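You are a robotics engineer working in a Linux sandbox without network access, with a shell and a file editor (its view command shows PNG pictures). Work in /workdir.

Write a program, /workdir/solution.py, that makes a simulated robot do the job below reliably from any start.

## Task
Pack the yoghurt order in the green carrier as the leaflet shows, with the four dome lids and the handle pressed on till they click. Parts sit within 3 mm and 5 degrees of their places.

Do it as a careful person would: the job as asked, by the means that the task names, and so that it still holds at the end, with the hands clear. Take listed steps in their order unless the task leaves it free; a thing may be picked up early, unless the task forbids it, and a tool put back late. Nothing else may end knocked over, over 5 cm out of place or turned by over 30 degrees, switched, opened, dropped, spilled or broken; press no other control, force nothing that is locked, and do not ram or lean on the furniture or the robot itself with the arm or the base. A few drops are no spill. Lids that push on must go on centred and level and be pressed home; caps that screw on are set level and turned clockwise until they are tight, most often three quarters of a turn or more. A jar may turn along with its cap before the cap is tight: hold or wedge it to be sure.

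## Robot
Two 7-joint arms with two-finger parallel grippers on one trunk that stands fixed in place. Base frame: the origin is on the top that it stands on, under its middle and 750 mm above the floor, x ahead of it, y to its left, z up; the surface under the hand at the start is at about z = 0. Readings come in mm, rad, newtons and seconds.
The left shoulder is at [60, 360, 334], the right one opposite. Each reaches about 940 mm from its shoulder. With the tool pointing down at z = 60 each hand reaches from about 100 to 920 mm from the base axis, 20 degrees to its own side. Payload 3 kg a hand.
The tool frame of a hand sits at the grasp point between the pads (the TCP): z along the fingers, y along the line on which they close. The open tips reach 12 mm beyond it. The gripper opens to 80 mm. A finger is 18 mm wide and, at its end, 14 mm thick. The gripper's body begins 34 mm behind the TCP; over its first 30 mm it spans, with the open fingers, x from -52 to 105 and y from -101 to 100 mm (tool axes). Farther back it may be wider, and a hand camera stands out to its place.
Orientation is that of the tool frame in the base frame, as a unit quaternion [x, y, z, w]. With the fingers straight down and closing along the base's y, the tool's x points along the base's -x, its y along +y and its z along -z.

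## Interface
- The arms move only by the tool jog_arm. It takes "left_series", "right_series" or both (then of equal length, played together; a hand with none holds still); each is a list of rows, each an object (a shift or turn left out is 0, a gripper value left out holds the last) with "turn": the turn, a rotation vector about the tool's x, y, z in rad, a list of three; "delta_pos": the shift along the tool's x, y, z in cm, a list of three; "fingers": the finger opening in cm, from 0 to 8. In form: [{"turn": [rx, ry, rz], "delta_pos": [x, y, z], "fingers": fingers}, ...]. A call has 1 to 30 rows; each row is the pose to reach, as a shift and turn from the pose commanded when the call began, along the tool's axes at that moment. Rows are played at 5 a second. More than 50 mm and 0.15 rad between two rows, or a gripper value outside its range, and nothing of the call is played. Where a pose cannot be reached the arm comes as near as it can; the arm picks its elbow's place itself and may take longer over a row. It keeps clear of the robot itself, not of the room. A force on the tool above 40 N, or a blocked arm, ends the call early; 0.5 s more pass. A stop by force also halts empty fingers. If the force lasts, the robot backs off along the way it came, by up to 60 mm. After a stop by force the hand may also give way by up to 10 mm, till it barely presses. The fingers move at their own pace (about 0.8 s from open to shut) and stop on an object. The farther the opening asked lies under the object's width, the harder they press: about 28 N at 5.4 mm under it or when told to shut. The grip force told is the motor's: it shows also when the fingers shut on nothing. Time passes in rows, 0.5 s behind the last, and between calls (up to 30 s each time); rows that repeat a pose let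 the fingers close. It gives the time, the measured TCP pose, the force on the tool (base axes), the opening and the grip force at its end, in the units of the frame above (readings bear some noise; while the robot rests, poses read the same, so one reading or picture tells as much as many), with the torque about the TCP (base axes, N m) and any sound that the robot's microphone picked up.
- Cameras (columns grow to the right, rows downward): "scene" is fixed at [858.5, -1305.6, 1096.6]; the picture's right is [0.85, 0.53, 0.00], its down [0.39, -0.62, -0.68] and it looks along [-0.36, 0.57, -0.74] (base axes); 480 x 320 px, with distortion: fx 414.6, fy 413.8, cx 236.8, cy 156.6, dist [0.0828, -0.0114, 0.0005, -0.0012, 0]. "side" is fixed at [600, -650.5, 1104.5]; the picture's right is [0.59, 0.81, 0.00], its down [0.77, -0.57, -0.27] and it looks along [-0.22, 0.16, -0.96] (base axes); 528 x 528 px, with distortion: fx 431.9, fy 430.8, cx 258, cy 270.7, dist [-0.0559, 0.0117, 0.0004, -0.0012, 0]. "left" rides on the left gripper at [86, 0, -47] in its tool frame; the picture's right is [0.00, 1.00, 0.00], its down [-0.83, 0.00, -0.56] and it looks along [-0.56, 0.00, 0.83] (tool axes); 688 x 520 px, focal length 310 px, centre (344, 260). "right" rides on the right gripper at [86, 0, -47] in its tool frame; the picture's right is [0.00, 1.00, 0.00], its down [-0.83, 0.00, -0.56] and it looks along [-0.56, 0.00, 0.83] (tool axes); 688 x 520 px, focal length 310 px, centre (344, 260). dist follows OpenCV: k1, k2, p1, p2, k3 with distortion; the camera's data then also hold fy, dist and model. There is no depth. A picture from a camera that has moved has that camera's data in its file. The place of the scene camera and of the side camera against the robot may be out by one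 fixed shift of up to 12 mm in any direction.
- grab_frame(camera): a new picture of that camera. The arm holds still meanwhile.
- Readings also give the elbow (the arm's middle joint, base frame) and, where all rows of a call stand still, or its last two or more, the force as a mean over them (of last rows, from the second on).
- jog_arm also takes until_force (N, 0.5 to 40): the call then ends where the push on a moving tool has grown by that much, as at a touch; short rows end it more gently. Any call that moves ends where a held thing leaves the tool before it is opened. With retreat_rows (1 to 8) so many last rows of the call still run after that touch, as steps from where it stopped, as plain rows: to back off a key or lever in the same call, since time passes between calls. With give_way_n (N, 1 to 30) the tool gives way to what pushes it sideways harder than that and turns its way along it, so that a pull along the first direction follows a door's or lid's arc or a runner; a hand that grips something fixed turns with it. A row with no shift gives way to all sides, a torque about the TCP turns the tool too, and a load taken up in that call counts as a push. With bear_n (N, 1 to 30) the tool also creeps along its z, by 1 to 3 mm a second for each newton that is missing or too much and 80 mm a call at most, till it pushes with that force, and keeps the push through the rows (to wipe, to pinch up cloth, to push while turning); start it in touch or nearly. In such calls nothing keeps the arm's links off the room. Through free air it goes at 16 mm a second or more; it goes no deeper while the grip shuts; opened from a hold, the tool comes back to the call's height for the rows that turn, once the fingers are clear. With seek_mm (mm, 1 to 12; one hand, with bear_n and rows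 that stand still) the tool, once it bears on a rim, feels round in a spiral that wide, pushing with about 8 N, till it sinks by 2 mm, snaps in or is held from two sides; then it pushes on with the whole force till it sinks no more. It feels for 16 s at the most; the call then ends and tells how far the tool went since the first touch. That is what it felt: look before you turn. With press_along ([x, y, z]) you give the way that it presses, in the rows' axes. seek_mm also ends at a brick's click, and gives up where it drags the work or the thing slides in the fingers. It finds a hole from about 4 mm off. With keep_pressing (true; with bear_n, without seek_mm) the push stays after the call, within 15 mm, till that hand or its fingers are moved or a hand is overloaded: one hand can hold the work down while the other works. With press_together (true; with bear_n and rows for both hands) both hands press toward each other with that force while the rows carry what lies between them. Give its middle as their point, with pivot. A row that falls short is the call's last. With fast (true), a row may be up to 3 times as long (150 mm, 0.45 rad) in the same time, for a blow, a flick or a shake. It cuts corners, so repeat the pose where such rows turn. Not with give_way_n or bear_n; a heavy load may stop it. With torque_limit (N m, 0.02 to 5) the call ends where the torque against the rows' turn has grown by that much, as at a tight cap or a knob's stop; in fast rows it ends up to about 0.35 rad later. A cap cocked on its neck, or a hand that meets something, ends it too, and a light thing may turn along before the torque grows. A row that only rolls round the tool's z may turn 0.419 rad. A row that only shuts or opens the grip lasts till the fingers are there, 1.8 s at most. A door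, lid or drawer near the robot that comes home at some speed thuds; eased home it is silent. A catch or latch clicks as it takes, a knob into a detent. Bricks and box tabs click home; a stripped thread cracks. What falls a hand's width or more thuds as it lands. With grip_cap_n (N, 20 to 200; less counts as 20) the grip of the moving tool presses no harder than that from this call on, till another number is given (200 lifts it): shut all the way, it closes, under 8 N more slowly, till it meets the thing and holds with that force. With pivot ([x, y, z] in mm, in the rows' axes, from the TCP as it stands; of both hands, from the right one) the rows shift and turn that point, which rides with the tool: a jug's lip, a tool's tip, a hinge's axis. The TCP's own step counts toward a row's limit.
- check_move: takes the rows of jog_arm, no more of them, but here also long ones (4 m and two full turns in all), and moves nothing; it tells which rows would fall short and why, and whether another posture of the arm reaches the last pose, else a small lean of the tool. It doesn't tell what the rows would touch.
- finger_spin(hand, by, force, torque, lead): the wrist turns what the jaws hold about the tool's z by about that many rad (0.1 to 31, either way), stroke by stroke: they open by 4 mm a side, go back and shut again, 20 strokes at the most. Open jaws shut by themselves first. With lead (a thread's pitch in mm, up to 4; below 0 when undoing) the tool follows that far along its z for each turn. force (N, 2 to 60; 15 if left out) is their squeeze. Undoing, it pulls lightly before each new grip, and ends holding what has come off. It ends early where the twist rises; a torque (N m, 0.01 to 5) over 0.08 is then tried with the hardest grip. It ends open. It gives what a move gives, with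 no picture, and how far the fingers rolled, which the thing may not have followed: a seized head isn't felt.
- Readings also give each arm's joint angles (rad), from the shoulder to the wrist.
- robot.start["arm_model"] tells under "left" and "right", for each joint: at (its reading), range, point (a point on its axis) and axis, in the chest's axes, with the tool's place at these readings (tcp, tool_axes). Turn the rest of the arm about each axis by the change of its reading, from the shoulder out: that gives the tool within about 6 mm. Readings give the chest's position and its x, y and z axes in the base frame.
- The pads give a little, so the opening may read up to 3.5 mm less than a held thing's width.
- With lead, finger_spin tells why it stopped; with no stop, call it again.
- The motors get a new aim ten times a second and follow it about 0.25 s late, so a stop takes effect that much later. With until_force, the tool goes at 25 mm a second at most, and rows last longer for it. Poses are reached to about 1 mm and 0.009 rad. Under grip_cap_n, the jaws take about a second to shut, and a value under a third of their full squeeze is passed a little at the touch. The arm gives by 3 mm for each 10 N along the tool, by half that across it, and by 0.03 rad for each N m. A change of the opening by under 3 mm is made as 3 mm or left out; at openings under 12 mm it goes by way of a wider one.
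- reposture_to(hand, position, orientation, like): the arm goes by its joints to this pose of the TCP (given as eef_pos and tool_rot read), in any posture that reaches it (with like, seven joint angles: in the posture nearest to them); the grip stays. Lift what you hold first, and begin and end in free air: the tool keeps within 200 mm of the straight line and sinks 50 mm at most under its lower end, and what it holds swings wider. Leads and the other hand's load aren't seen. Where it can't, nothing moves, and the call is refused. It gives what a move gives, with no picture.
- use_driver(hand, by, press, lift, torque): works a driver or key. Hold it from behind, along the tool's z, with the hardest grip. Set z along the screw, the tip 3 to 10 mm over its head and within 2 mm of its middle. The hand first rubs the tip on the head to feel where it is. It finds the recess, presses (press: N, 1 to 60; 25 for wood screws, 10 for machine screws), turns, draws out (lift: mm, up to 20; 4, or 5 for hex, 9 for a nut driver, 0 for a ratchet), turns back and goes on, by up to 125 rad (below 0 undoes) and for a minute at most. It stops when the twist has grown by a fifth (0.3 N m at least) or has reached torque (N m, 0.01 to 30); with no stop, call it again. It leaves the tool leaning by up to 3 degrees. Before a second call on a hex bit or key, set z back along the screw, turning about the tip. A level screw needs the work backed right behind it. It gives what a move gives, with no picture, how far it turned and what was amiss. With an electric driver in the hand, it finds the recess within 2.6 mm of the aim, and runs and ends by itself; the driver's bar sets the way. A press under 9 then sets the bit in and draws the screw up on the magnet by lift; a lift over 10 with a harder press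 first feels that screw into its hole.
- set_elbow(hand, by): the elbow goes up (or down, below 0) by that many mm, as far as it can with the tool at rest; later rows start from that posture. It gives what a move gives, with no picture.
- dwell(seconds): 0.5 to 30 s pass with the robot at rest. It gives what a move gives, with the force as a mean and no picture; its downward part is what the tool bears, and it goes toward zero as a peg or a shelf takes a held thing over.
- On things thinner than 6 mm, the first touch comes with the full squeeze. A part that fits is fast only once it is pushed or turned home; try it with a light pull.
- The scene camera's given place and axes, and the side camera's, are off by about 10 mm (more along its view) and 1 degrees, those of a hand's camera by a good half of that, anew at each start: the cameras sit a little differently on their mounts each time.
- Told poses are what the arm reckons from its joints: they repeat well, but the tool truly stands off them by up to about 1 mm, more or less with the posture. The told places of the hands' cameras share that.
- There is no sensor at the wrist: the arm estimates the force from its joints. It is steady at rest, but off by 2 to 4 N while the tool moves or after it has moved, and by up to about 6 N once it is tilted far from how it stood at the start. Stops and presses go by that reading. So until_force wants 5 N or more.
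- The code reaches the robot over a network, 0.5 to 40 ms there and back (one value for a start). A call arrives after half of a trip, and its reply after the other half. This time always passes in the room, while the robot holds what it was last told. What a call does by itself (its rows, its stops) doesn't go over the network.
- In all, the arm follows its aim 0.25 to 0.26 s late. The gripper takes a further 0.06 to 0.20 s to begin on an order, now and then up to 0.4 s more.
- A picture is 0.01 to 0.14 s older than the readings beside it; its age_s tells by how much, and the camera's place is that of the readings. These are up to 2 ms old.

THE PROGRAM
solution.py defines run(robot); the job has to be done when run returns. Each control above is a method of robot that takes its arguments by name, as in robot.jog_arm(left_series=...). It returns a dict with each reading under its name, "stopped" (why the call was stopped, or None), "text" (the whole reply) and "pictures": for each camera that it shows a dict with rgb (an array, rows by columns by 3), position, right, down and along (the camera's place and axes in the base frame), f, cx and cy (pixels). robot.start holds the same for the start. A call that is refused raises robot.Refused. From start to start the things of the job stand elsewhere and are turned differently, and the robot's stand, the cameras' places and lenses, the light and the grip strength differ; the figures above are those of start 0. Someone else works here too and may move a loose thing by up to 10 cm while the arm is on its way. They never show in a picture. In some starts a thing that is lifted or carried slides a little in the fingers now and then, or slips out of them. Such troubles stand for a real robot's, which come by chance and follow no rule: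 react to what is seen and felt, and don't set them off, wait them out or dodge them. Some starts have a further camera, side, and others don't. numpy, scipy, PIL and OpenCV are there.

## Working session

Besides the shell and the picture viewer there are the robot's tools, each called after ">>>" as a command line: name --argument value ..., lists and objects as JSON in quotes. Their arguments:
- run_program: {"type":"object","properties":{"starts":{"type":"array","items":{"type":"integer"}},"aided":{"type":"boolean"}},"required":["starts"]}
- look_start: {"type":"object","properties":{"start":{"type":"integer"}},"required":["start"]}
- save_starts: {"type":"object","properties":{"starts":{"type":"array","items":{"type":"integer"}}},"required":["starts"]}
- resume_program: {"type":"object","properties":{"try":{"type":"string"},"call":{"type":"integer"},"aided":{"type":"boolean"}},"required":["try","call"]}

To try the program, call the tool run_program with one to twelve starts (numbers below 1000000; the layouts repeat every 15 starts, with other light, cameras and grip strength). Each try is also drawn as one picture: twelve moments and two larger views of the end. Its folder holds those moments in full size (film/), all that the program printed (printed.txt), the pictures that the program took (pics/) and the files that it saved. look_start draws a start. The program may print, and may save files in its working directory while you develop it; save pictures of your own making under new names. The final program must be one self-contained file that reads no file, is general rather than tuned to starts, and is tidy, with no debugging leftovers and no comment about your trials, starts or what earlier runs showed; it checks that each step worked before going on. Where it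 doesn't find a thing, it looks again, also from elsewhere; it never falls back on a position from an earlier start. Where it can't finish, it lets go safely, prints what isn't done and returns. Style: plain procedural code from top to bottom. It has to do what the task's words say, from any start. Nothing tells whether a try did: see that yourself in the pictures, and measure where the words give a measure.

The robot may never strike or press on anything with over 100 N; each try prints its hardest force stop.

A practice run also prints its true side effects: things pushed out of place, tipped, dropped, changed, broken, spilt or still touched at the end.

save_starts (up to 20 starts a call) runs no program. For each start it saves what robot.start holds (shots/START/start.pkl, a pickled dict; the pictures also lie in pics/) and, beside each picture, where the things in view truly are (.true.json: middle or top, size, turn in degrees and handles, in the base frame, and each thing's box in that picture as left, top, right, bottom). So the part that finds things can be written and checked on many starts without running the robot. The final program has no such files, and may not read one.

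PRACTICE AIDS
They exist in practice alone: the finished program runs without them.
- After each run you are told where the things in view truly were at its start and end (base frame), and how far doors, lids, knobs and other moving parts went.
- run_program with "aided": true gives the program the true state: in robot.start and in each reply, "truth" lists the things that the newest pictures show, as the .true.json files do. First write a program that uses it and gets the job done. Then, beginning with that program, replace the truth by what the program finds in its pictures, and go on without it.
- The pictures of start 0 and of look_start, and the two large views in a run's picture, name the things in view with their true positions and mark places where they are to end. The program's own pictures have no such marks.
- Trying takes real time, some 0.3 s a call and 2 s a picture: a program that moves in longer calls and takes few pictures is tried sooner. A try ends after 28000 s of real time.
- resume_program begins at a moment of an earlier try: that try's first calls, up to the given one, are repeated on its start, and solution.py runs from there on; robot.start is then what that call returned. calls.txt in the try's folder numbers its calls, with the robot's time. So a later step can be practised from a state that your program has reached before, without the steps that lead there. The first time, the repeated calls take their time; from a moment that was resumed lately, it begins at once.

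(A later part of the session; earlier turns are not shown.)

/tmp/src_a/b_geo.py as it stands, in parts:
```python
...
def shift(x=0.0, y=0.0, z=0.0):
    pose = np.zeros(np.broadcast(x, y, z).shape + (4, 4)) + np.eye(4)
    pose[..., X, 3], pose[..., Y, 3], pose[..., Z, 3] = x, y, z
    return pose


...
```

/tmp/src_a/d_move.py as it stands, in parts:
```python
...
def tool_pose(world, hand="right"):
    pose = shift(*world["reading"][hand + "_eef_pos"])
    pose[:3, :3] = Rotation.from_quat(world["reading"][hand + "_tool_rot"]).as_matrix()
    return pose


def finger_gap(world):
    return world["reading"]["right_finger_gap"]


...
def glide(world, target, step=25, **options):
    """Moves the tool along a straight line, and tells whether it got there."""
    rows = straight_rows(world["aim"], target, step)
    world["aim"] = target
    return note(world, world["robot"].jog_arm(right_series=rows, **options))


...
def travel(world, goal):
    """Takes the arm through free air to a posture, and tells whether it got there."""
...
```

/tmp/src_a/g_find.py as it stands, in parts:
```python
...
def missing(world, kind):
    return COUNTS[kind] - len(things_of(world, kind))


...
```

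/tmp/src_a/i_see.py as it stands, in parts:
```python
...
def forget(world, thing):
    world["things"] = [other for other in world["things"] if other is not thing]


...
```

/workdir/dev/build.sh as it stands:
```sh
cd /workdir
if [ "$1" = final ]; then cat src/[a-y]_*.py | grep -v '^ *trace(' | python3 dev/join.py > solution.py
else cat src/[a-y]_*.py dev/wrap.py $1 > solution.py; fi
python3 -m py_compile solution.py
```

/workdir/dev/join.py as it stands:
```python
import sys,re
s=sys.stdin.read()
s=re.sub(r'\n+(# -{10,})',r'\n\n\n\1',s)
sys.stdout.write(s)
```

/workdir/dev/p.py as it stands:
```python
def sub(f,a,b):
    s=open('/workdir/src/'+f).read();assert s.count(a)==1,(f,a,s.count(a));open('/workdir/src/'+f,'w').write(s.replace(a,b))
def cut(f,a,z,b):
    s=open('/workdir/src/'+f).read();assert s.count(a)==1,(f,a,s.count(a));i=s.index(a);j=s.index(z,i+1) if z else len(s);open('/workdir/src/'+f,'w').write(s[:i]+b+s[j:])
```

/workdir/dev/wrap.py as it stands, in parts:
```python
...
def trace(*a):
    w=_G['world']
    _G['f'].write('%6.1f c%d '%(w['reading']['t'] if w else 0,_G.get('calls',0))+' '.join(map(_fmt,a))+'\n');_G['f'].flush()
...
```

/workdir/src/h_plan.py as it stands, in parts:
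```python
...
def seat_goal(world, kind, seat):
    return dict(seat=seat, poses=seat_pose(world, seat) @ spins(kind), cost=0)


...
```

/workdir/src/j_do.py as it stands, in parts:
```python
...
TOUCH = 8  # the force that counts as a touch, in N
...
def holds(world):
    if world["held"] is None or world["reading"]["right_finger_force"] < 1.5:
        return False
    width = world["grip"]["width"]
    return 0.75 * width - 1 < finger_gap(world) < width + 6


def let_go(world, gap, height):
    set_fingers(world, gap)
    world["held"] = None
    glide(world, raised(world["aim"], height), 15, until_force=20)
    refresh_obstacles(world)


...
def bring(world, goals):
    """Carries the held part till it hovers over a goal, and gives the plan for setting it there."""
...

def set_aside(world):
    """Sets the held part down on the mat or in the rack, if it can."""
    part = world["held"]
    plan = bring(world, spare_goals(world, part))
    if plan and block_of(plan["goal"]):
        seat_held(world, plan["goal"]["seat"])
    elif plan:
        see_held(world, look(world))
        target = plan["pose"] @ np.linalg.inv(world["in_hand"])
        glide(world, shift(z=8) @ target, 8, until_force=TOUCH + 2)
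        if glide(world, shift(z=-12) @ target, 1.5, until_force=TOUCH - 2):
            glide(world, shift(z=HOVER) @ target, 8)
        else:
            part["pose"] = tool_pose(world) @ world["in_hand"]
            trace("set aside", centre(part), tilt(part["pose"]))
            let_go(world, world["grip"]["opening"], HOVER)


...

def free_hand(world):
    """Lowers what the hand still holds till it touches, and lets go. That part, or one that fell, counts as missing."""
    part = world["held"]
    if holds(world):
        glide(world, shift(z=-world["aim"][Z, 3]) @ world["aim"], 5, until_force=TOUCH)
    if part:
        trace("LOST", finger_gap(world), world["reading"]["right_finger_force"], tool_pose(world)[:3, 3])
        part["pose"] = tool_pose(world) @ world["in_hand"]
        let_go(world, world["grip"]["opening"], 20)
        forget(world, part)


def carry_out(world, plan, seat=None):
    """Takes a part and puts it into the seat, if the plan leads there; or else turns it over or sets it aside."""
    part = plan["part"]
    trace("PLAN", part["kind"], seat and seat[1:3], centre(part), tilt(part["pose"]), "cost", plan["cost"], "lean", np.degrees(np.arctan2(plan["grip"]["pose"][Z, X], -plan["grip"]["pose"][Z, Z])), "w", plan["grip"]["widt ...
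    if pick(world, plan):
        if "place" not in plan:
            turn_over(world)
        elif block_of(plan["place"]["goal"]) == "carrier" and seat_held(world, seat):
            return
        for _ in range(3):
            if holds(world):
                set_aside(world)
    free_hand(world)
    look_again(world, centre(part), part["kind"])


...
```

```bash
cd /workdir && python3 - <<'E'
exec(open('/workdir/dev/p.py').read())
cut('j_do.py','def free_hand(world):','def carry_out(','''def free_hand(world):
    """Lowers what the hand still holds till it touches, and lets go. That part, or one that fell, counts as missing."""
    part = world["held"]
    if part and not holds(world):
        print(f"The {part['kind']} has slipped out of the fingers.")
    for _ in range(12):
        if not holds(world) or not glide(world, shift(z=-40) @ world["aim"], 1.5, until_force=TOUCH):
            break
    if part:
        trace("LOST", finger_gap(world), world["reading"]["right_finger_force"], tool_pose(world)[:3, 3], world["reading"]["right_contact_force"])
        part["pose"] = tool_pose(world) @ world["in_hand"]
        let_go(world, world["grip"]["opening"], 20)
        forget(world, part)


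''')
sub('j_do.py','''                set_aside(world)
    free_hand(world)
''','''                set_aside(world)
        if holds(world):
            travel(world, plan["joints"])  # back over the place where it was taken
    free_hand(world)
''')
E
sed -n '/^def free_hand/,/^def transfer/p' src/j_do.py | cut -c1-150; sh dev/build.sh dev/x7.py
```

```text
def free_hand(world):
    """Lowers what the hand still holds till it touches, and lets go. That part, or one that fell, counts as missing."""
    part = world["held"]
    if part and not holds(world):
        print(f"The {part['kind']} has slipped out of the fingers.")
    for _ in range(12):
        if not holds(world) or not glide(world, shift(z=-40) @ world["aim"], 1.5, until_force=TOUCH):
            break
    if part:
        trace("LOST", finger_gap(world), world["reading"]["right_finger_force"], tool_pose(world)[:3, 3], world["reading"]["right_contact_force"])
        part["pose"] = tool_pose(world) @ world["in_hand"]
        let_go(world, world["grip"]["opening"], 20)
        forget(world, part)


def carry_out(world, plan, seat=None):
    """Takes a part and puts it into the seat, if the plan leads there; or else turns it over or sets it aside."""
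    part = plan["part"]
    trace("PLAN", part["kind"], seat and seat[1:3], centre(part), tilt(part["pose"]), "cost", plan["cost"], "lean", np.degrees(np.arctan2(plan["grip"]
    if pick(world, plan):
        if "place" not in plan:
            turn_over(world)
        elif block_of(plan["place"]["goal"]) == "carrier" and seat_held(world, seat):
            return
        for _ in range(3):
            if holds(world):
                set_aside(world)
        if holds(world):
            travel(world, plan["joints"])  # back over the place where it was taken
    free_hand(world)
    look_again(world, centre(part), part["kind"])


def transfer(world, kind, seat):
```

>>> run_program --starts '[226,215,217]' --aided true

```text
start 226: the program ran to its end; ended at 524 s after 291 calls; force stops 0; side effects: none; picture: runs/034_start226/film.png
truly, at the start (base frame, mm): pot carrier middle [361.0, -510.0, 25.0], turned 94.0 degrees; yoghurt pot middle [132.0, -495.0, 30.0], turned -123.0 degrees; granola tub middle [537.0, -374.0, 19.0], turned -107.0 degrees; birch spoon middle [296.0, -299.0, 62.0], turned 94.0 degrees; yoghurt pot middle [243.0, -794.0, 38.0], turned 176.0 degrees; berry tub middle [378.0, -301.0, 19.0], turned -59.0 degrees; birch spoon middle [292.0, -249.0, 62.0], turned 94.0 degrees; yoghurt pot middle [380.0, -709.0, 38.0], turned 94.0 degrees; granola tub middle [373.0, -57.0, 16.0], turned -172.0 degrees; birch spoon middle [289.0, -199.0, 62.0], turned 94.0 degrees; yoghurt pot middle [386.0, -804.0, 38.0], turned 94.0 degrees; berry tub middle [367.0, -134.0, 19.0], turned -80.0 degrees; birch spoon middle [285.0, -149.0, 62.0], turned 94.0 degrees; honey portion middle [403.0, -213.0, 31.0], turned 135.0 degrees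; honey portion middle [499.0, -96.0, 31.0], turned 88.0 degrees; dome lid middle [566.0, -503.0, 18.0], turned 105.0 degrees
truly, at the end (base frame, mm): pot carrier middle [371.0, -514.0, 25.0], turned 96.0 degrees; yoghurt pot middle [419.0, -554.0, 42.0], turned 74.0 degrees; granola tub middle [537.0, -374.0, 19.0], turned -107.0 degrees; birch spoon middle [296.0, -299.0, 62.0], turned 94.0 degrees; yoghurt pot middle [412.0, -465.0, 42.0], turned -133.0 degrees; berry tub middle [378.0, -301.0, 19.0], turned -59.0 degrees; birch spoon middle [292.0, -249.0, 62.0], turned 94.0 degrees; yoghurt pot middle [330.0, -564.0, 42.0], turned 93.0 degrees; granola tub middle [373.0, -57.0, 16.0], turned -172.0 degrees; birch spoon middle [289.0, -199.0, 62.0], turned 94.0 degrees; yoghurt pot middle [322.0, -475.0, 42.0], turned 92.0 degrees; berry tub middle [367.0, -134.0, 19.0], turned -80.0 degrees; birch spoon middle [285.0, -149.0, 62.0], turned 94.0 degrees; honey portion middle [403.0, -213.0, 31.0], turned 135.0 degrees; honey portion middle [499.0, -96.0, 31.0], turned 88.0 degrees; dome lid middle [566.0, -503.0, 18.0], turned 105.0 degrees
laid at [ 154.4 -540.2   26.1] 82.08840009236215
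hemmed []
The order is packed.
t 524 real 544 views 110 elbow -19

start 215: the program ran to its end; ended at 535 s after 297 calls; force stops 0; side effects: none; picture: runs/034_start215/film.png
truly, at the start (base frame, mm): pot carrier middle [370.0, -500.0, 25.0], turned 90.0 degrees; yoghurt pot middle [233.0, -564.0, 38.0], turned -69.0 degrees; granola tub middle [420.0, -300.0, 19.0], turned 90.0 degrees; birch spoon middle [320.0, -285.0, 62.0], turned 90.0 degrees; yoghurt pot middle [288.0, -821.0, 38.0], turned 101.0 degrees; berry tub middle [494.0, -245.0, 19.0], turned 170.0 degrees; birch spoon middle [320.0, -235.0, 62.0], turned 90.0 degrees; yoghurt pot middle [534.0, -500.0, 38.0], turned 71.0 degrees; granola tub middle [508.0, -56.0, 17.0], turned 148.0 degrees; birch spoon middle [320.0, -185.0, 62.0], turned 90.0 degrees; yoghurt pot middle [376.0, -779.0, 38.0], turned 85.0 degrees; berry tub middle [520.0, -402.0, 19.0], turned -43.0 degrees; birch spoon middle [320.0, -135.0, 62.0], turned 90.0 degrees; honey portion middle [390.0, -69.0, 31.0], turned -67.0 degrees; honey portion middle [501.0, -143.0, 31.0], turned 178.0 degrees; dome lid middle [515.0, -657.0, 20.0], turned -62.0 degrees
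truly, at the end (base frame, mm): pot carrier middle [371.0, -500.0, 25.0], turned 90.0 degrees; yoghurt pot middle [416.0, -546.0, 42.0], turned -24.0 degrees; granola tub middle [420.0, -300.0, 19.0], turned 90.0 degrees; birch spoon middle [320.0, -285.0, 62.0], turned 90.0 degrees; yoghurt pot middle [416.0, -456.0, 42.0], turned 108.0 degrees; berry tub middle [494.0, -245.0, 19.0], turned 170.0 degrees; birch spoon middle [320.0, -235.0, 62.0], turned 90.0 degrees; yoghurt pot middle [326.0, -456.0, 42.0], turned 59.0 degrees; granola tub middle [508.0, -55.0, 17.0], turned 148.0 degrees; birch spoon middle [320.0, -185.0, 62.0], turned 90.0 degrees; yoghurt pot middle [326.0, -546.0, 42.0], turned 86.0 degrees; berry tub middle [520.0, -402.0, 19.0], turned -43.0 degrees; birch spoon middle [320.0, -135.0, 62.0], turned 90.0 degrees; honey portion middle [390.0, -69.0, 31.0], turned -67.0 degrees; honey portion middle [501.0, -143.0, 31.0], turned 178.0 degrees; dome lid middle [515.0, -657.0, 20.0], turned -62.0 degrees
laid at [ 184.1 -499.7   25.7] 83.1894550565744
hemmed []
The order is packed.
t 535 real 524 views 111 elbow -18

start 217: the program ran to its end; ended at 523 s after 286 calls; force stops 0; side effects: none; picture: runs/034_start217/film.png
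truly, at the start (base frame, mm): pot carrier middle [360.0, -453.0, 25.0], turned 92.0 degrees; yoghurt pot middle [231.0, -620.0, 38.0], turned -75.0 degrees; granola tub middle [421.0, -36.0, 19.0], turned 67.0 degrees; birch spoon middle [303.0, -240.0, 62.0], turned 92.0 degrees; yoghurt pot middle [317.0, -795.0, 38.0], turned -98.0 degrees; berry tub middle [524.0, -281.0, 19.0], turned -55.0 degrees; birch spoon middle [302.0, -190.0, 62.0], turned 92.0 degrees; yoghurt pot middle [359.0, -684.0, 38.0], turned -5.0 degrees; granola tub middle [454.0, -129.0, 19.0], turned 89.0 degrees; birch spoon middle [300.0, -140.0, 62.0], turned 92.0 degrees; yoghurt pot middle [509.0, -527.0, 38.0], turned -12.0 degrees; berry tub middle [498.0, -413.0, 19.0], turned -103.0 degrees; birch spoon middle [299.0, -90.0, 62.0], turned 92.0 degrees; honey portion middle [585.0, -122.0, 17.0], turned 93.0 degrees; honey portion middle [512.0, -41.0, 31.0], turned -162.0 degrees; dome lid middle [527.0, -634.0, 20.0], turned -167.0 degrees
truly, at the end (base frame, mm): pot carrier middle [360.0, -453.0, 25.0], turned 92.0 degrees; yoghurt pot middle [407.0, -496.0, 42.0], turned -18.0 degrees; granola tub middle [421.0, -36.0, 19.0], turned 67.0 degrees; birch spoon middle [303.0, -240.0, 62.0], turned 92.0 degrees; yoghurt pot middle [403.0, -406.0, 42.0], turned 130.0 degrees; berry tub middle [524.0, -281.0, 19.0], turned -55.0 degrees; birch spoon middle [302.0, -190.0, 62.0], turned 92.0 degrees; yoghurt pot middle [316.0, -499.0, 42.0], turned 1.0 degrees; granola tub middle [454.0, -129.0, 19.0], turned 89.0 degrees; birch spoon middle [300.0, -140.0, 62.0], turned 92.0 degrees; yoghurt pot middle [313.0, -410.0, 42.0], turned -11.0 degrees; berry tub middle [498.0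, -413.0, 19.0], turned -103.0 degrees; birch spoon middle [299.0, -90.0, 62.0], turned 92.0 degrees; honey portion middle [585.0, -122.0, 17.0], turned 93.0 degrees; honey portion middle [512.0, -41.0, 31.0], turned -162.0 degrees; dome lid middle [527.0, -634.0, 20.0], turned -167.0 degrees
laid at [ 162.7 -520.1   25.7] 82.0756944552841
hemmed []
The pot has slipped out of the fingers.
The order is packed.
t 523 real 535 views 103 elbow -14
```

```bash
cd /workdir && python3 dev/dg.py 34 | cut -c1-170; grep -h "LOST" runs/034_*/log.txt
```

```text
== 034_start215
  c65 v28 pot: PLAN pot None [234. -563.2 38.1] 0.62 cost 23.19 lean 60.00 w 54 drop 0 False
  c79 v32 pot: ! row 8 FORCE None [-5.1 -0.2 -10.7]
  c79 v32 pot: set aside [264.4 -716.2 34. ] 84.31
  c87 v35 pot: PLAN pot None [264.2 -715.3 35.7] 85.45 cost 22.92 lean -90.00 w 54 drop 0 False
  c105 v39 pot: ! row 9 FORCE None [-1.3 0.3 -12.1]
  c105 v39 pot: set aside [184.5 -500.3 25.1] 83.07
  c215 v85 pot: see 0.04 148 [0.1 -1.6 0.7] 0.88
  c223 v88 pot: gone pot [288.7 -821.1 37.5] 0.05
  c228 v90 pot: PLAN pot (45, -45) [299.8 -882.8 37.9] 1.07 cost 1.80 lean 10.00 w 54 drop 0 True
  c247 v96 pot: PLAN pot (-45, -45) [182.7 -499.2 25.3] 80.11 cost 28.12 lean 120.00 w 54 drop 0 False
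  c262 v100 pot: ! row 9 FORCE None [6.8 -0. -9.3]
  c262 v100 pot: set aside [376.1 -732. 33.6] 83.94
  c270 v103 pot: PLAN pot (-45, -45) [377.2 -731.8 36.6] 82.98 cost 4.14 lean 50.00 w 54 drop 0 True
  refusals 5
== 034_start217
  c49 v20 pot: PLAN pot None [230.2 -618.7 38.5] 0.28 cost 21.80 lean 60.00 w 54 drop 0 False
  c64 v24 pot: ! row 9 FORCE None [-5. -0.6 -9.9]
  c64 v24 pot: set aside [504.8 -188. 33.1] 83.93
  c73 v27 pot: PLAN pot None [508.5 -189.4 35.8] 82.61 cost 15.07 lean 120.00 w 54 drop 0 False
  c87 v31 pot: ! row 7 FORCE None [8.3 -0.1 -10.3]
  c87 v31 pot: set aside [162.7 -520.1 26.2] 83.14
  c167 v64 pot: LOST 49.90 0.10 [316.8 -793.7 117.7] [1.7, 1.6, -2.7]
  c181 v69 pot: PLAN pot (-45, 45) [357.8 -683.4 39.4] 0.40 cost 2.43 lean 20.00 w 54 drop 0 True
  c218 v81 pot: PLAN pot (-45, -45) [162.7 -520. 26.3] 80.19 cost 26.63 lean 120.00 w 54 drop 0 False
  c233 v85 pot: held 0.16 0.52 140 [4.6 0.1 3.4] [-0. 4.4 0. ] 46.70 20.60 err [-1.3 0.3 0.3] tilt 80
  c235 v85 pot: ! row 9 FORCE None [5.2 -0.2 -9.6]
  c235 v85 pot: set aside [520.6 -523.8 33. ] 83.84
  c243 v88 pot: PLAN pot (-45, -45) [519.8 -523.7 35.9] 81.99 cost 6.27 lean 60.00 w 54 drop 8 True
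  c252 v91 pot: bring None
  c258 v92 pot: ! row 8 FORCE None [10. 0.5 -7.1]
  c258 v92 pot: set aside [312.9 -764.7 38.2] 0.11
  c266 v95 pot: PLAN pot (-45, -45) [311.7 -763.7 39.1] 0.67 cost 1.20 lean -0.00 w 54 drop 0 True
== 034_start226
  c55 v24 pot: PLAN pot None [133. -494.6 30.1] 0.06 cost 24.63 lean 60.00 w 54 drop 0 False
  c65 v27 pot: held 0.28 0.64 48 [2.5 0.1 -3.3] [0. 0.4 0. ] 57.10 17.20 err [0.4 -0.1 -0.1] tilt 0
  c71 v28 pot: ! row 5 FORCE None [-5.4 -0.2 -13.7]
  c71 v28 pot: set aside [503.7 -172.7 36.7] 83.96
  c79 v31 pot: PLAN pot None [500.2 -162.7 37.6] 82.24 cost 17.69 lean 120.00 w 54 drop 0 False
  c93 v35 pot: ! row 5 FORCE None [9.9 -0.1 -14.2]
  c93 v35 pot: set aside [155.1 -540.4 30.3] 83.18
  c162 v67 pot: held 0.34 0.63 102 [2.5 0.2 -3.7] [0.2 0.2 0.1] 57.10 16.80 err [0.3 0.7 0.7] tilt 0
  c181 v73 pot: held 0.30 0.64 114 [2.8 0.3 -3.9] [0.2 -0.2 0. ] 54.20 17.10 err [-0.2 0.5 0.8] tilt 0
  c199 v79 pot: held 0.28 0.64 109 [3. 0.3 -3.7] [0.2 0.1 -0. ] 52.70 17.20 err [0.9 0.9 0.8] tilt 0
  c205 v81 pot: inserted 4.41 [-1.5, -0.4, 0.2] 52.70
  c208 v82 pot: PLAN pot (-45, -45) [154.2 -539.9 25.3] 80.99 cost 29.00 lean 120.00 w 54 drop 0 False
  c218 v85 pot: held 0.15 0.51 141 [0.8 0.3 -3.4] [-0.1 -1.2 0.1] 48.30 16.70 err [0.5 -0.1 0.4] tilt 82
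  c223 v86 pot: ! row 5 FORCE None [9.4 -0.3 -13.7]
  c223 v86 pot: set aside [504.6 -252.1 38.7] 84.15
  c231 v89 pot: PLAN pot (-45, -45) [504.9 -252.3 37.8] 82.06 cost 6.46 lean 60.00 w 54 drop 8 True
  c234 v90 pot: see 0.61 139 [-0.5 -0.4 -3.9] 82.30 err [-0.6 0.3 0.9] tilt 82
  c240 v92 pot: held 0.10 0.45 53 [4.7 0.4 -2.8] [-0. 2.2 0.1] 54.60 17.80 err [2.2 1.1 5.2] tilt 67
  c240 v92 pot: bring None
  c243 v93 pot: held 0.36 0.77 66 [5.6 -0.1 4. ] [0.1 15.9 0.1] 54.60 17.20 err [-0.4 0.6 1.2] tilt 14 SLID
  c245 v93 pot: ! row 6 FORCE None [9.4 -0.6 -12. ]
  c245 v93 pot: set aside [505.2 -252.3 41.2] 0.19
  c253 v96 pot: PLAN pot (-45, -45) [503.8 -252.8 40.4] 1.22 cost 0.85 lean -0.00 w 54 drop 0 True
  c262 v99 pot: held 0.31 0.66 109 [2.8 0.3 -3.5] [0.1 -0.1 0. ] 52.70 17.40 err [0.3 1.2 0.9] tilt 0
  c268 v101 pot: inserted 5.61 [-1.1, -0.7, 0.9] 52.70
  c272 v102 pot: inserted 5.87 [0.3, 0.1, 1.4] 52.70
  c280 v105 pot: carrier 0.73 453 [3. -1.2 -0.1]
 330.4 c167 LOST 49.90 0.10 [ 316.8 -793.7  117.7] [1.7, 1.6, -2.7]
```

```bash
cd /workdir && cat > dev/x8.py <<'E'
# practice harness: the first transfer of each kind is given up after the part was carried to its seat
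_seat_held=seat_held;_set_aside=set_aside;_given=set();_giving=[False]
def seat_held(world,seat):
    kind=world['held']['kind'];_giving[0]=False
    if kind in _given: return _seat_held(world,seat)
    _given.add(kind);_giving[0]=True
    bring(world,[seat_goal(world,kind,seat)]);trace('GIVE UP',kind)
    return False
def set_aside(world):
    if not _giving[0]: _set_aside(world)
E
sh dev/build.sh dev/x8.py
```

```text
(no output)
```

>>> run_program --starts '[227,228,229]' --aided true

```text
start 227: the program ran to its end; ended at 1177 s after 640 calls; force stops 0; side effects: none; picture: runs/035_start227/film.png
truly, at the start (base frame, mm): pot carrier middle [363.0, -426.0, 25.0], turned 160.0 degrees; yoghurt pot middle [145.0, -615.0, 25.0], turned -79.0 degrees; granola tub middle [343.0, -197.0, 19.0], turned 76.0 degrees; birch spoon middle [266.0, -212.0, 62.0], turned 93.0 degrees; yoghurt pot middle [241.0, -811.0, 38.0], turned -28.0 degrees; berry tub middle [504.0, -236.0, 19.0], turned 112.0 degrees; birch spoon middle [263.0, -162.0, 62.0], turned 93.0 degrees; yoghurt pot middle [356.0, -637.0, 38.0], turned 111.0 degrees; granola tub middle [517.0, -28.0, 16.0], turned 166.0 degrees; birch spoon middle [261.0, -112.0, 62.0], turned 93.0 degrees; yoghurt pot middle [363.0, -735.0, 38.0], turned 173.0 degrees; berry tub middle [355.0, -94.0, 19.0], turned -119.0 degrees; birch spoon middle [258.0, -62.0, 62.0], turned 93.0 degrees; honey portion middle [351.0, -1.0, 31.0], turned -79.0 degrees; honey portion middle [429.0, -199.0, 31.0], turned 39.0 degrees; dome lid middle [472.0, -617.0, 20.0], turned 93.0 degrees
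truly, at the end (base frame, mm): pot carrier middle [364.0, -427.0, 25.0], turned 160.0 degrees; yoghurt pot middle [422.0, -400.0, 42.0], turned -9.0 degrees; granola tub middle [391.0, -484.0, 75.0], turned 22.0 degrees; birch spoon middle [289.0, -341.0, 64.0], turned 160.0 degrees; yoghurt pot middle [306.0, -453.0, 42.0], turned -57.0 degrees; berry tub middle [305.0, -453.0, 75.0], turned 68.0 degrees; birch spoon middle [441.0, -512.0, 64.0], turned -20.0 degrees; yoghurt pot middle [391.0, -484.0, 42.0], turned 133.0 degrees; granola tub middle [337.0, -370.0, 75.0], turned 123.0 degrees; birch spoon middle [479.0, -409.0, 64.0], turned -20.0 degrees; yoghurt pot middle [338.0, -369.0, 42.0], turned -132.0 degrees; berry tub middle [423.0, -400.0, 75.0], turned -161.0 degrees; birch spoon middle [251.0, -442.0, 64.0], turned -20.0 degrees; honey portion middle [459.0, -462.0, 43.0], turned -153.0 degrees; honey portion middle [269.0, -391.0, 43.0], turned 9.0 degrees; dome lid middle [391.0, -484.0, 80.0], turned 102.0 degrees
The order is packed.
t 1177 real 914 views 201 elbow -80

start 228: the program ran to its end; ended at 1160 s after 650 calls; force stops 0; side effects: none; picture: runs/035_start228/film.png
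truly, at the start (base frame, mm): pot carrier middle [316.0, -489.0, 25.0], turned 176.0 degrees; yoghurt pot middle [230.0, -647.0, 38.0], turned 90.0 degrees; granola tub middle [508.0, -351.0, 19.0], turned 178.0 degrees; birch spoon middle [269.0, -232.0, 62.0], turned 90.0 degrees; yoghurt pot middle [196.0, -741.0, 38.0], turned 30.0 degrees; berry tub middle [345.0, -253.0, 19.0], turned 37.0 degrees; birch spoon middle [269.0, -182.0, 62.0], turned 90.0 degrees; yoghurt pot middle [309.0, -631.0, 38.0], turned -80.0 degrees; granola tub middle [332.0, 0.0, 16.0], turned 1.0 degrees; birch spoon middle [268.0, -132.0, 62.0], turned 90.0 degrees; yoghurt pot middle [359.0, -758.0, 38.0], turned -9.0 degrees; berry tub middle [523.0, -120.0, 17.0], turned 34.0 degrees; birch spoon middle [268.0, -82.0, 62.0], turned 90.0 degrees; honey portion middle [341.0, -93.0, 31.0], turned -74.0 degrees; honey portion middle [467.0, 22.0, 17.0], turned -178.0 degrees; dome lid middle [525.0, -534.0, 18.0], turned -67.0 degrees
truly, at the end (base frame, mm): pot carrier middle [315.0, -489.0, 25.0], turned 176.0 degrees; yoghurt pot middle [356.0, -537.0, 42.0], turned 93.0 degrees; granola tub middle [356.0, -536.0, 75.0], turned 143.0 degrees; birch spoon middle [210.0, -536.0, 64.0], turned -4.0 degrees; yoghurt pot middle [273.0, -440.0, 42.0], turned 59.0 degrees; berry tub middle [363.0, -446.0, 75.0], turned -8.0 degrees; birch spoon middle [411.0, -551.0, 64.0], turned -5.0 degrees; yoghurt pot middle [267.0, -530.0, 42.0], turned -86.0 degrees; granola tub middle [273.0, -440.0, 75.0], turned -53.0 degrees; birch spoon middle [420.0, -441.0, 64.0], turned -4.0 degrees; yoghurt pot middle [363.0, -446.0, 42.0], turned 15.0 degrees; berry tub middle [266.0, -530.0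, 75.0], turned -19.0 degrees; birch spoon middle [218.0, -426.0, 64.0], turned -5.0 degrees; honey portion middle [214.0, -481.0, 43.0], turned -123.0 degrees; honey portion middle [417.0, -496.0, 43.0], turned -102.0 degrees; dome lid middle [356.0, -537.0, 80.0], turned -61.0 degrees
The order is packed.
t 1160 real 877 views 209 elbow -22

start 229: the program ran to its end; ended at 1212 s after 668 calls; force stops 0; side effects: none; picture: runs/035_start229/film.png
truly, at the start (base frame, mm): pot carrier middle [323.0, -461.0, 25.0], turned 90.0 degrees; yoghurt pot middle [127.0, -837.0, 25.0], turned -81.0 degrees; granola tub middle [482.0, -520.0, 19.0], turned -93.0 degrees; birch spoon middle [275.0, -246.0, 62.0], turned 90.0 degrees; yoghurt pot middle [273.0, -910.0, 35.0], turned -176.0 degrees; berry tub middle [480.0, -376.0, 19.0], turned 123.0 degrees; birch spoon middle [275.0, -196.0, 62.0], turned 90.0 degrees; yoghurt pot middle [361.0, -652.0, 38.0], turned 87.0 degrees; granola tub middle [468.0, -52.0, 19.0], turned -143.0 degrees; birch spoon middle [275.0, -146.0, 62.0], turned 90.0 degrees; yoghurt pot middle [354.0, -740.0, 38.0], turned -62.0 degrees; berry tub middle [475.0, -245.0, 19.0], turned -21.0 degrees; birch spoon middle [276.0, -96.0, 62.0], turned 90.0 degrees; honey portion middle [350.0, -54.0, 31.0], turned 110.0 degrees; honey portion middle [384.0, -288.0, 31.0], turned 113.0 degrees; dome lid middle [524.0, -667.0, 18.0], turned 70.0 degrees
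truly, at the end (base frame, mm): pot carrier middle [323.0, -462.0, 25.0], turned 89.0 degrees; yoghurt pot middle [367.0, -508.0, 42.0], turned -107.0 degrees; granola tub middle [367.0, -418.0, 75.0], turned -85.0 degrees; birch spoon middle [375.0, -564.0, 64.0], turned 89.0 degrees; yoghurt pot middle [278.0, -417.0, 42.0], turned -180.0 degrees; berry tub middle [366.0, -508.0, 75.0], turned 114.0 degrees; birch spoon middle [379.0, -362.0, 64.0], turned 88.0 degrees; yoghurt pot middle [367.0, -418.0, 42.0], turned 119.0 degrees; granola tub middle [276.0, -507.0, 75.0], turned 141.0 degrees; birch spoon middle [268.0, -361.0, 64.0], turned 89.0 degrees; yoghurt pot middle [276.0, -507.0, 42.0], turned -38.0 degrees; berry tub middle [278.0, -417.0, 75.0], turned -37.0 degrees; birch spoon middle [265.0, -563.0, 64.0], turned 88.0 degrees; honey portion middle [323.0, -361.0, 43.0], turned 118.0 degrees; honey portion middle [321.0, -563.0, 43.0], turned -37.0 degrees; dome lid middle [278.0, -417.0, 80.0], turned 12.0 degrees
The order is packed.
t 1212 real 959 views 214 elbow -48
```

```bash
cd /workdir && for s in 227 228 229; do echo == $s; grep -h -B1 "LOST" runs/035_start$s/log.txt | sed 's/(right hand).*asked//' | cut -c1-150; done
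```

```text
== 227
 148.8 c73    ! stopped in row 19 FORCE None [  8.8  -0.3 -15. ] 
 148.8 c73 LOST 53.30 16.30 [ 241.1 -810.3   54.8] [-0.5, 2.1, 1.1]
--
 368.9 c199    ! stopped in row 14 FORCE None [ 10.8  -0.8 -20.1] 
 368.9 c199 LOST 49.60 16.20 [ 504.  -234.3   34.4] [-0.1, -0.2, 0.5]
--
 442.9 c242    ! stopped in row 16 FORCE None [ 10.8  -0.1 -18.4] 
 442.9 c242 LOST 49.60 16.80 [ 342.  -195.7   34. ] [-0.5, 0.8, 1.5]
--
 592.3 c329    ! stopped in row 17 FORCE None [ 10.4   0.1 -17.5] 
 592.3 c329 LOST 52.10 17.20 [ 492.9 -849.8   33.6] [-2.0, 1.4, 1.1]
--
 817.2 c434    ! stopped in row 16 FORCE None [  9.9  -0.1 -17.4] 
 817.2 c434 LOST 32.90 16.80 [ 429.9 -199.    59. ] [-0.6, 1.6, 1.1]
--
 946.8 c501    ! stopped in row 15 FORCE None [ 12.4  -0.2 -15.5] 
 946.8 c501 LOST 2.20 23.70 [259.1 -61.7 108.5] [-1.9, 1.5, 1.9]
--
1119.0 c605    ! stopped in row 16 FORCE None [ 10.4  -0.6 -17.7] 
1119.0 c605 LOST 3.70 19.30 [ 202.5 -140.2  145. ] [-2.6, 1.3, 1.0]
== 228
 160.3 c79    ! stopped in row 16 FORCE None [ 13.    0.3 -16.1] 
 160.3 c79 LOST 57.90 17.20 [ 359.6 -758.1   59.1] [1.4, 1.4, 1.6]
--
 363.2 c193    ! stopped in row 14 FORCE None [ 17.6  -4.9 -17.1] 
 363.2 c193 LOST 49.40 20.20 [324.   15.5  34.8] [0.0, 1.0, 3.2]
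--
 450.6 c245    ! stopped in row 17 FORCE None [ 14.6   1.2 -15.1] 
 450.6 c245 LOST 49.50 21.00 [ 529.4 -123.9   31.4] [0.8, -0.1, 1.6]
--
 580.8 c324    ! stopped in row 18 FORCE None [ 11.2  -0.4 -14.3] 
 580.8 c324 LOST 50.70 19.00 [ 452.3 -692.    33.1] [1.0, 0.3, 1.8]
--
 781.1 c427    ! stopped in row 13 FORCE None [ 15.4  -0.1 -18.8] 
 781.1 c427 LOST 32.40 21.20 [337.3 -90.4  59.2] [1.7, -0.1, 2.0]
--
 898.4 c493    ! stopped in row 16 FORCE None [ 14.6  -0.1 -12.8] 
 898.4 c493 LOST 2.20 22.50 [269.5 -80.1 108. ] [0.2, -0.2, 0.5]
--
1108.0 c612    ! stopped in row 16 FORCE None [ 10.1  -0.2 -17. ] 
1108.0 c612 LOST 3.60 21.80 [ 208.4 -155.3  146.6] [0.7, 0.1, 1.8]
== 229
 167.9 c84    ! stopped in row 15 FORCE None [ 14.    7.4 -16.3] 
 167.9 c84 LOST 56.70 17.90 [ 274.  -935.3   55.3] [-1.6, 1.2, 1.5]
--
 419.7 c229    ! stopped in row 16 FORCE None [ 13.1  -1.3 -17.7] 
 419.7 c229 LOST 49.80 17.60 [ 481.4 -374.6   34.3] [-1.7, 0.0, 2.6]
--
 494.3 c272    ! stopped in row 17 FORCE None [  9.8  -0.9 -17.8] 
 494.3 c272 LOST 49.80 17.50 [ 483.7 -517.5   34.2] [-1.7, 1.3, 1.6]
--
 630.0 c351    ! stopped in row 18 FORCE None [ 11.7  -0.2 -14.6] 
 630.0 c351 LOST 51.00 18.00 [ 493.5 -754.    32.3] [0.3, 1.8, 1.4]
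--
 872.6 c464    ! stopped in row 16 FORCE None [  9.6   0.1 -16.6] 
 872.6 c464 LOST 33.00 17.90 [ 383.9 -288.5   58.1] [-0.9, 0.3, 2.4]
--
 998.2 c527    ! stopped in row 17 FORCE None [ 12.    0.5 -14.9] 
 998.2 c527 LOST 23.10 17.20 [ 275.3 -245.6  103. ] [-1.0, 1.0, -0.3]
--
1157.5 c632    ! stopped in row 16 FORCE None [ 12.7  -0.3 -15.6] 
1157.5 c632 LOST 3.60 19.50 [ 214.2 -169.6  144.1] [-1.2, -0.8, 1.5]
```

```bash
cd /workdir && sh dev/build.sh final && python3 dev/lint.py | grep -v shadows; wc solution.py; awk 'length>120' solution.py | wc -l; grep -n "trace\|truth\|open(" solution.py; sed -n 1,330p solution.py
```

```text
unused top ['run']
long []
words []
no doc ['run']
1930 lines 'd: " + ", ".join(left) if left else "The order is packed.")\n'
 1929 11993 91647 solution.py
0
"""Packs the yoghurt order with the right arm, guided by the camera on its hand.

The hand looks over the table and fits the outlines of the things to its pictures. Each part is
then gripped, measured in the fingers, lined up over its seat and lowered by feel; lids and the
handle are pressed till they click, the other parts are looked at afterwards. A part that is gone
or slips out is searched for and taken again. The left hand only helps to turn a part over.

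Lengths are in mm. A pose is a 4 x 4 matrix in the base frame. A part's own frame sits in the
middle of its foot with z up. All that is known of the robot and the table is kept in one
dict, `world`.
"""
from contextlib import suppress

import cv2
import numpy as np
from scipy.spatial import ConvexHull, cKDTree
from scipy.spatial.transform import Rotation


# ---------------------------------------------------------------- poses

X, Y, Z = 0, 1, 2


def shift(x=0.0, y=0.0, z=0.0):
    pose = np.zeros(np.broadcast(x, y, z).shape + (4, 4)) + np.eye(4)
    pose[..., X, 3], pose[..., Y, 3], pose[..., Z, 3] = x, y, z
    return pose


def turn(axis, angle):
    i, j = (axis + 1) % 3, (axis + 2) % 3
    pose = np.zeros(np.shape(angle) + (4, 4)) + np.eye(4)
    pose[..., i, i] = pose[..., j, j] = np.cos(angle)
    pose[..., j, i], pose[..., i, j] = np.sin(angle), -np.sin(angle)
    return pose


def stepped(pose, step, pivot=None):
    """The pose shifted by step[:3] and turned about a pivot by the rotation vector step[3:]."""
    pivot = pose[:3, 3] if pivot is None else pivot
    move = shift(*(pivot + step[:3]))
    move[:3, :3] = Rotation.from_rotvec(step[3:]).as_matrix()
    return move @ shift(*-pivot) @ pose


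def between(start, end):
    """The shift and rotation vector that lead from one pose to another, in the first's axes."""
    move = np.linalg.inv(start) @ end
    return move[:3, 3], Rotation.from_matrix(move[:3, :3]).as_rotvec()


def line_frame(start, end):
    """A frame at one point whose z points to another."""
    x, y, z = end - start
    return shift(*start) @ turn(Z, np.arctan2(y, x)) @ turn(Y, np.arctan2(np.hypot(x, y), z))


def carried(pose, points):
    return points @ np.swapaxes(pose[..., :3, :3], -1, -2) + pose[..., None, :3, 3]


def norm(vectors):
    return np.sqrt((vectors * vectors).sum(-1))


def tilt(pose):
    return np.degrees(np.arccos(np.clip(pose[..., Z, Z], -1, 1)))


def grid(*axes):
    return np.stack(np.meshgrid(*axes, indexing="ij"), -1).reshape(-1, len(axes))


def span(low, high, step):
    return np.linspace(low, high, int(np.ceil((high - low) / step)) + 1)


def pointing_down(yaw, lean):
    """Tool axes. At yaw 0 the camera is on the robot's side; a lean raises the camera's side."""
    return turn(Z, np.radians(yaw)) @ turn(Y, np.pi + np.radians(lean))


# ---------------------------------------------------------------- the arm and its clearance

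SHOULDER, LEFT_SHOULDER = np.array([[60.0, -360.0, 334.0], [60.0, 360.0, 334.0]])
JOINT_LOW = np.array([-2.862, -1.728, -2.862, 0.105, -2.862, -0.576, -3.648])
JOINT_HIGH = np.array([2.862, 1.728, 2.862, 3.037, 2.862, 3.124, 2.077])
LEFT_REST = np.array([0, -0.35, 0, 2.35, 0, np.pi - 2, 0])
WRIST_ROLLS = np.linspace(-3.5, 1.95, 130)
ELBOW_LEAST_X, ELBOW_LEAST_Z = -100.0, 440.0  # a wall stands behind the arm, and the leaflet beside it
SELF_MARGIN = 40  # the robot keeps this far from itself
CAMERA = np.array([[0, -0.827, -0.562, 85.8], [1, 0, 0, 0], [0, -0.562, 0.827, -47.4], [0, 0, 0, 1]])


def arm_frames(joints):
    """Frames of the upper arm, the elbow, the wrist and the tool."""
    q = np.moveaxis(joints, -1, 0)
    upper = shift(*SHOULDER) @ turn(Z, q[0]) @ turn(Y, q[1]) @ turn(Z, q[2])
    elbow = upper @ shift(82.5, 0, 316) @ turn(Y, q[3])
    wrist = elbow @ shift(-82.5, 0, 384) @ turn(Z, q[4]) @ turn(Y, q[5])
    return upper, elbow, wrist, wrist @ shift(-88, 0, 207) @ turn(Z, q[6])


def postures(tool):
    """Joint angles that reach a tool pose, four for each wrist roll; NaN where there are none."""
    wrist = tool[..., None, :, :] @ turn(Z, -WRIST_ROLLS) @ shift(88, 0, -207)
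    axes, reach = wrist[..., :3, :3], wrist[..., :3, 3] - SHOULDER
    seen = np.einsum("...ij,...i->...j", axes, reach)
    upper, fore = np.hypot(82.5, 316), np.hypot(82.5, 384)
    found = []
    with np.errstate(invalid="ignore", divide="ignore"):
        inner = np.arccos((upper ** 2 + fore ** 2 - norm(reach) ** 2) / (2 * upper * fore))
        q4 = np.pi + np.arctan(82.5 / 316) + np.arctan(82.5 / 384) - inner
        across = 82.5 * np.cos(q4) - 316 * np.sin(q4) - 82.5
        along = 82.5 * np.sin(q4) + 316 * np.cos(q4) + 384
        for side in (1, -1):
            bend = np.arccos(along / np.hypot(seen[..., X], seen[..., Z]))
            q6 = (np.arctan2(-seen[..., X], seen[..., Z]) + side * bend + 2) % (2 * np.pi) - 2
            ahead = np.cos(q6) * seen[..., X] + np.sin(q6) * seen[..., Z]
            q5 = -np.arctan2(seen[..., Y] / across, ahead / across)
            m = axes @ (turn(Y, -q6) @ turn(Z, -q5) @ turn(Y, -q4))[..., :3, :3]
            for s in (1, -1):
                q1 = np.arctan2(s * m[..., Y, Z], s * m[..., X, Z])
                q3 = np.arctan2(s * m[..., Z, Y], -s * m[..., Z, X])
                q2 = s * np.arccos(m[..., Z, Z])
                found.append(np.stack([q1, q2, q3, q4, q5, q6, WRIST_ROLLS + 0 * q4], -1))
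    return np.concatenate(found, -2)


def joint_room(joints):
    return np.nan_to_num(np.minimum(joints - JOINT_LOW, JOINT_HIGH - joints), nan=-1.0)


def arm_room(world, joints):
    """How far the arm's links stay from the wall, the table, the things and the robot itself."""
    upper, elbow, wrist, tool = arm_frames(joints)
    upper_end = (upper @ shift(z=316))[..., :3, 3]
    wall = np.minimum(upper_end[..., X], elbow[..., X, 3]) - ELBOW_LEAST_X
    moving = np.concatenate([
        carried(elbow, np.array([[-82.5, 0, 200], [-82.5, 0, 290]])),
        carried(wrist, np.array([[0, 0, 0], [-88, 0, -25], [-88, 0, 60.0]])),
        carried(tool, np.array([[0, 65, -68], [0, -65, -68], [85, 0, -72], [0, 0, -15.0]]))], -2)
    radii = np.array([62, 70, 62, 52, 55, 42, 42, 32, 35])
    posts = np.array([[60, -360, z] for z in (40, 110, 180, 260, 334)]
                     + [[0, 0, z] for z in range(40, 800, 60)], float)
    housing = carried(shift(*SHOULDER) @ turn(Z, joints[..., 0]), np.array([[0, 88, 0], [0, -88, 0.0]]))
    links = np.concatenate([carried(upper, np.array([[0, 0, 90], [0, 0, 180.0]])), housing], -2)
    to_links = norm(moving[..., None, :] - links[..., None, :, :]) - 50
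    to_links[..., :2, :2] = np.inf
    own = np.minimum(norm(moving[..., None, :] - posts).min(-1) - 76, to_links.min(-1))
    own -= SELF_MARGIN - 6 * min(world["doubt"], 3)
    things = world["tree"].query(moving[..., :5, :])[0] - radii[:5]
    table = moving[..., :5, Z] - radii[:5] - world["floor"]
    return np.minimum.reduce([wall + 10, upper_end[..., Z] - ELBOW_LEAST_Z + 10,
                              (own - radii).min(-1), things.min(-1), table.min(-1)])


def hand_boxes(gap):
    """The hand as boxes in the tool frame, each from its low to its high corner; fingers first."""
    g = gap / 2
    finger = np.array([[[-9, g, -7], [9, g + 14, 12]], [[-10, g + 2, -16], [10, g + 19, -7]],
                       [[-11, g + 6, -36], [11, g + 27, -16]]])
    body = np.array([[[-22, -96, -50], [22, 96, -34]], [[-29, -103, -105], [29, 103, -44]],
                     [[-53, -19, -105], [-28, 19, -44]], [[28, -24, -105], [106, 24, -46]]])
    return np.concatenate([finger, finger * [1, -1, 1], body])


def box_corners(boxes):
    picks = grid([0, 1], [0, 1], [0, 1])
    return boxes[:, picks, [X, Y, Z]]


def hand_room(tools, boxes, cloud, floor):
    """For each tool pose, how far the boxes stay from the points of a cloud and from the floor."""
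    middles, halves = boxes.mean(1), np.abs(boxes[:, 1] - boxes[:, 0]) / 2
    corners = box_corners(boxes).reshape(-1, 3)
    low, high = corners.min(0) - 30, corners.max(0) + 30
    room = []
    for tool in tools.reshape(-1, 4, 4):
        points = (cloud - tool[:3, 3]) @ tool[:3, :3]
        points = points[((points > low) & (points < high)).all(1)]
        beyond = np.abs(points[:, None] - middles) - halves
        gaps = norm(np.maximum(beyond, 0)) + np.minimum(beyond.max(-1), 0)
        room.append(min(gaps.min(initial=30), carried(tool, corners)[:, Z].min() - floor))
    return np.reshape(room, tools.shape[:-2])


def best_posture(world, tools):
    """A posture at the first tool pose from which the others can be reached, and its cost."""
    joints = postures(tools)
    room = joint_room(joints)
    margin = np.minimum(room[0].min(-1), room[:, :, 3:].min((0, 2)))
    usable = np.flatnonzero(margin > 0.05)
    if len(usable) == 0:
        return None, np.inf
    joints, margin = joints[:, usable], margin[usable]
    clear = arm_room(world, joints).min(0)
    cost = (40 * np.maximum(0.25 - margin, 0) ** 2 / 0.25 + np.maximum(50 - clear, 0) / 20
            + 6 * (np.abs(joints[0, :, 4]) > 1.7) + np.abs(joints[0]) @ [0.1, 0, 0.35, 0, 0.9, 0, 0]
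            + np.abs(joints[0] - world["reading"]["right_joint angles"]).sum(-1) / 10
            + sum(8 * (norm(joints[0] - other) < 0.5) for other in world["refused"]))
    cost[clear < 10] = np.inf
    return joints[0, np.argmin(cost)], cost.min()


def way_is_clear(world, start, end):
    """Whether the arm can go straight from one posture to another, the tool staying fairly level."""
    share = np.linspace(0, 1, int(np.abs(end - start).max() / 0.04) + 3)[:, None]
    joints = start + share * (end - start)
    tools = arm_frames(joints)[3]
    path = tools[:, :3, 3]
    leans = 180 - tilt(tools)
    if (norm(path - path[0] - share * (path[-1] - path[0])).max() > 130
            or path[:, Z].min() < min(path[0, Z], path[-1, Z]) - 35
            or leans.max() > max(leans[0], leans[-1], 40) + 10):
        return False
    arm = arm_room(world, joints)
    if arm.min() < min(arm[0], arm[-1], 20) - 5:
        return False
    hand = moving_room(world, tools, world["floor"])
    ease = np.minimum(norm(path - path[0]) / 8 + hand[0], norm(path - path[-1]) / 8 + hand[-1]) - 3
    return (hand >= np.minimum(ease, 15)).all()


def find_way(world, goal, straight):
    """Postures to pass through to the goal posture, or None; the straight way only if that is allowed.

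    Ways are grown from both ends till two of them meet.
    """
    start = np.array(world["reading"]["right_joint angles"])
    if straight and way_is_clear(world, start, goal):
        return [goal]
    trees = [[start]], [[goal]]
    for attempt in range(500):
        ends = [tree[world["random"].integers(len(tree))][-1] for tree in trees]
        via = random_posture(world, *ends, min(0.4 + attempt / 60, 1.5))
        if via is None:
            continue
        links = [next((way + [via] for way in sorted(tree, key=lambda way: norm(way[-1] - via) + len(way) / 3)[:3]
                       if way_is_clear(world, way[-1], via)), None) for tree in trees]
        if all(links):
            return shortened(world, links[0] + links[1][-2::-1], straight)
        for tree, link in zip(trees, links):
            tree += [link] if link else []
    return None


def shortened(world, way, straight):
    """The way after its start, without the postures that can be left out."""
    for i in range(len(way) - 2, 0, -1):
        if (straight or len(way) > 3) and way_is_clear(world, way[i - 1], way[i + 1]):
            del way[i]
    return way[1:]


def random_posture(world, start, goal, spread):
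    """A posture in free air somewhere above the way between two others, or None."""
    random = world["random"]
    middle = start + random.uniform(0, 1) * (goal - start)
    tool = arm_frames(middle)[3]
    tool[Z, 3] = np.clip(tool[Z, 3], arm_frames(np.array([start, goal]))[3][:, Z, 3].min(), 350)
    lift = [30, 0, 60, 0, 0, 0] + random.normal(0, [40, 40, 35, 0.12, 0.12, 0.25])
    tool = stepped(tool, spread * lift)
    joints = postures(tool)
    joints = joints[joint_room(joints).min(-1) > 0.06]
    joints = joints[arm_room(world, joints) > 20]
    if len(joints) == 0 or moving_room(world, tool, world["floor"]) < 20:
        return None
    return joints[np.argmin(norm(joints - middle))]


# ---------------------------------------------------------------- moving


def note(world, reply):
    """Keeps a reply's readings, and tells whether its move ran to the end."""
    world["reading"] = reply
    world["clicks"] += "snap" in str(reply.get("heard", ""))
    shift_off, turn_off = between(world["aim"], tool_pose(world))
    arrived = not reply["stopped"] and norm(shift_off) < 2.5 and norm(turn_off) < 0.025
    sprung = not reply["stopped"] and norm(np.array(reply["right_contact_force"])) > 7
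    if not arrived and not sprung:
        world["aim"] = tool_pose(world)
    return arrived


def tool_pose(world, hand="right"):
    pose = shift(*world["reading"][hand + "_eef_pos"])
    pose[:3, :3] = Rotation.from_quat(world["reading"][hand + "_tool_rot"]).as_matrix()
    return pose


def finger_gap(world):
    return world["reading"]["right_finger_gap"]


def straight_rows(start, end, step):
    move, spin = between(start, end)
    count = int(min(max(norm(move) / step, norm(spin) / 0.12), 29)) + 1
    return [{"delta_pos": list(move * i / count / 10), "turn": list(spin * i / count)}
            for i in range(1, count + 1)]


def glide(world, target, step=25, **options):
    """Moves the tool along a straight line, and tells whether it got there."""
    rows = straight_rows(world["aim"], target, step)
    world["aim"] = target
    return note(world, world["robot"].jog_arm(right_series=rows, **options))


def set_fingers(world, gap, hand="right"):
    note(world, world["robot"].jog_arm(**{hand + "_series": [{"fingers": gap / 10}] * 2}, grip_cap_n=20))


def reposture(world, hand, tool, joints):
    return world["robot"].reposture_to(hand=hand, position=list(tool[:3, 3]), like=list(joints),
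                                       orientation=list(Rotation.from_matrix(tool[:3, :3]).as_quat()))


def swing(world, joints):
    """Moves the arm by its joints, and tells whether it got there. The robot may refuse the way."""
    tool = arm_frames(joints)[3]
    reply = reposture(world, "right", tool, joints)
    world["aim"] = tool
    return note(world, reply)


def travel(world, goal):
    """Takes the arm through free air to a posture, and tells whether it got there."""
```

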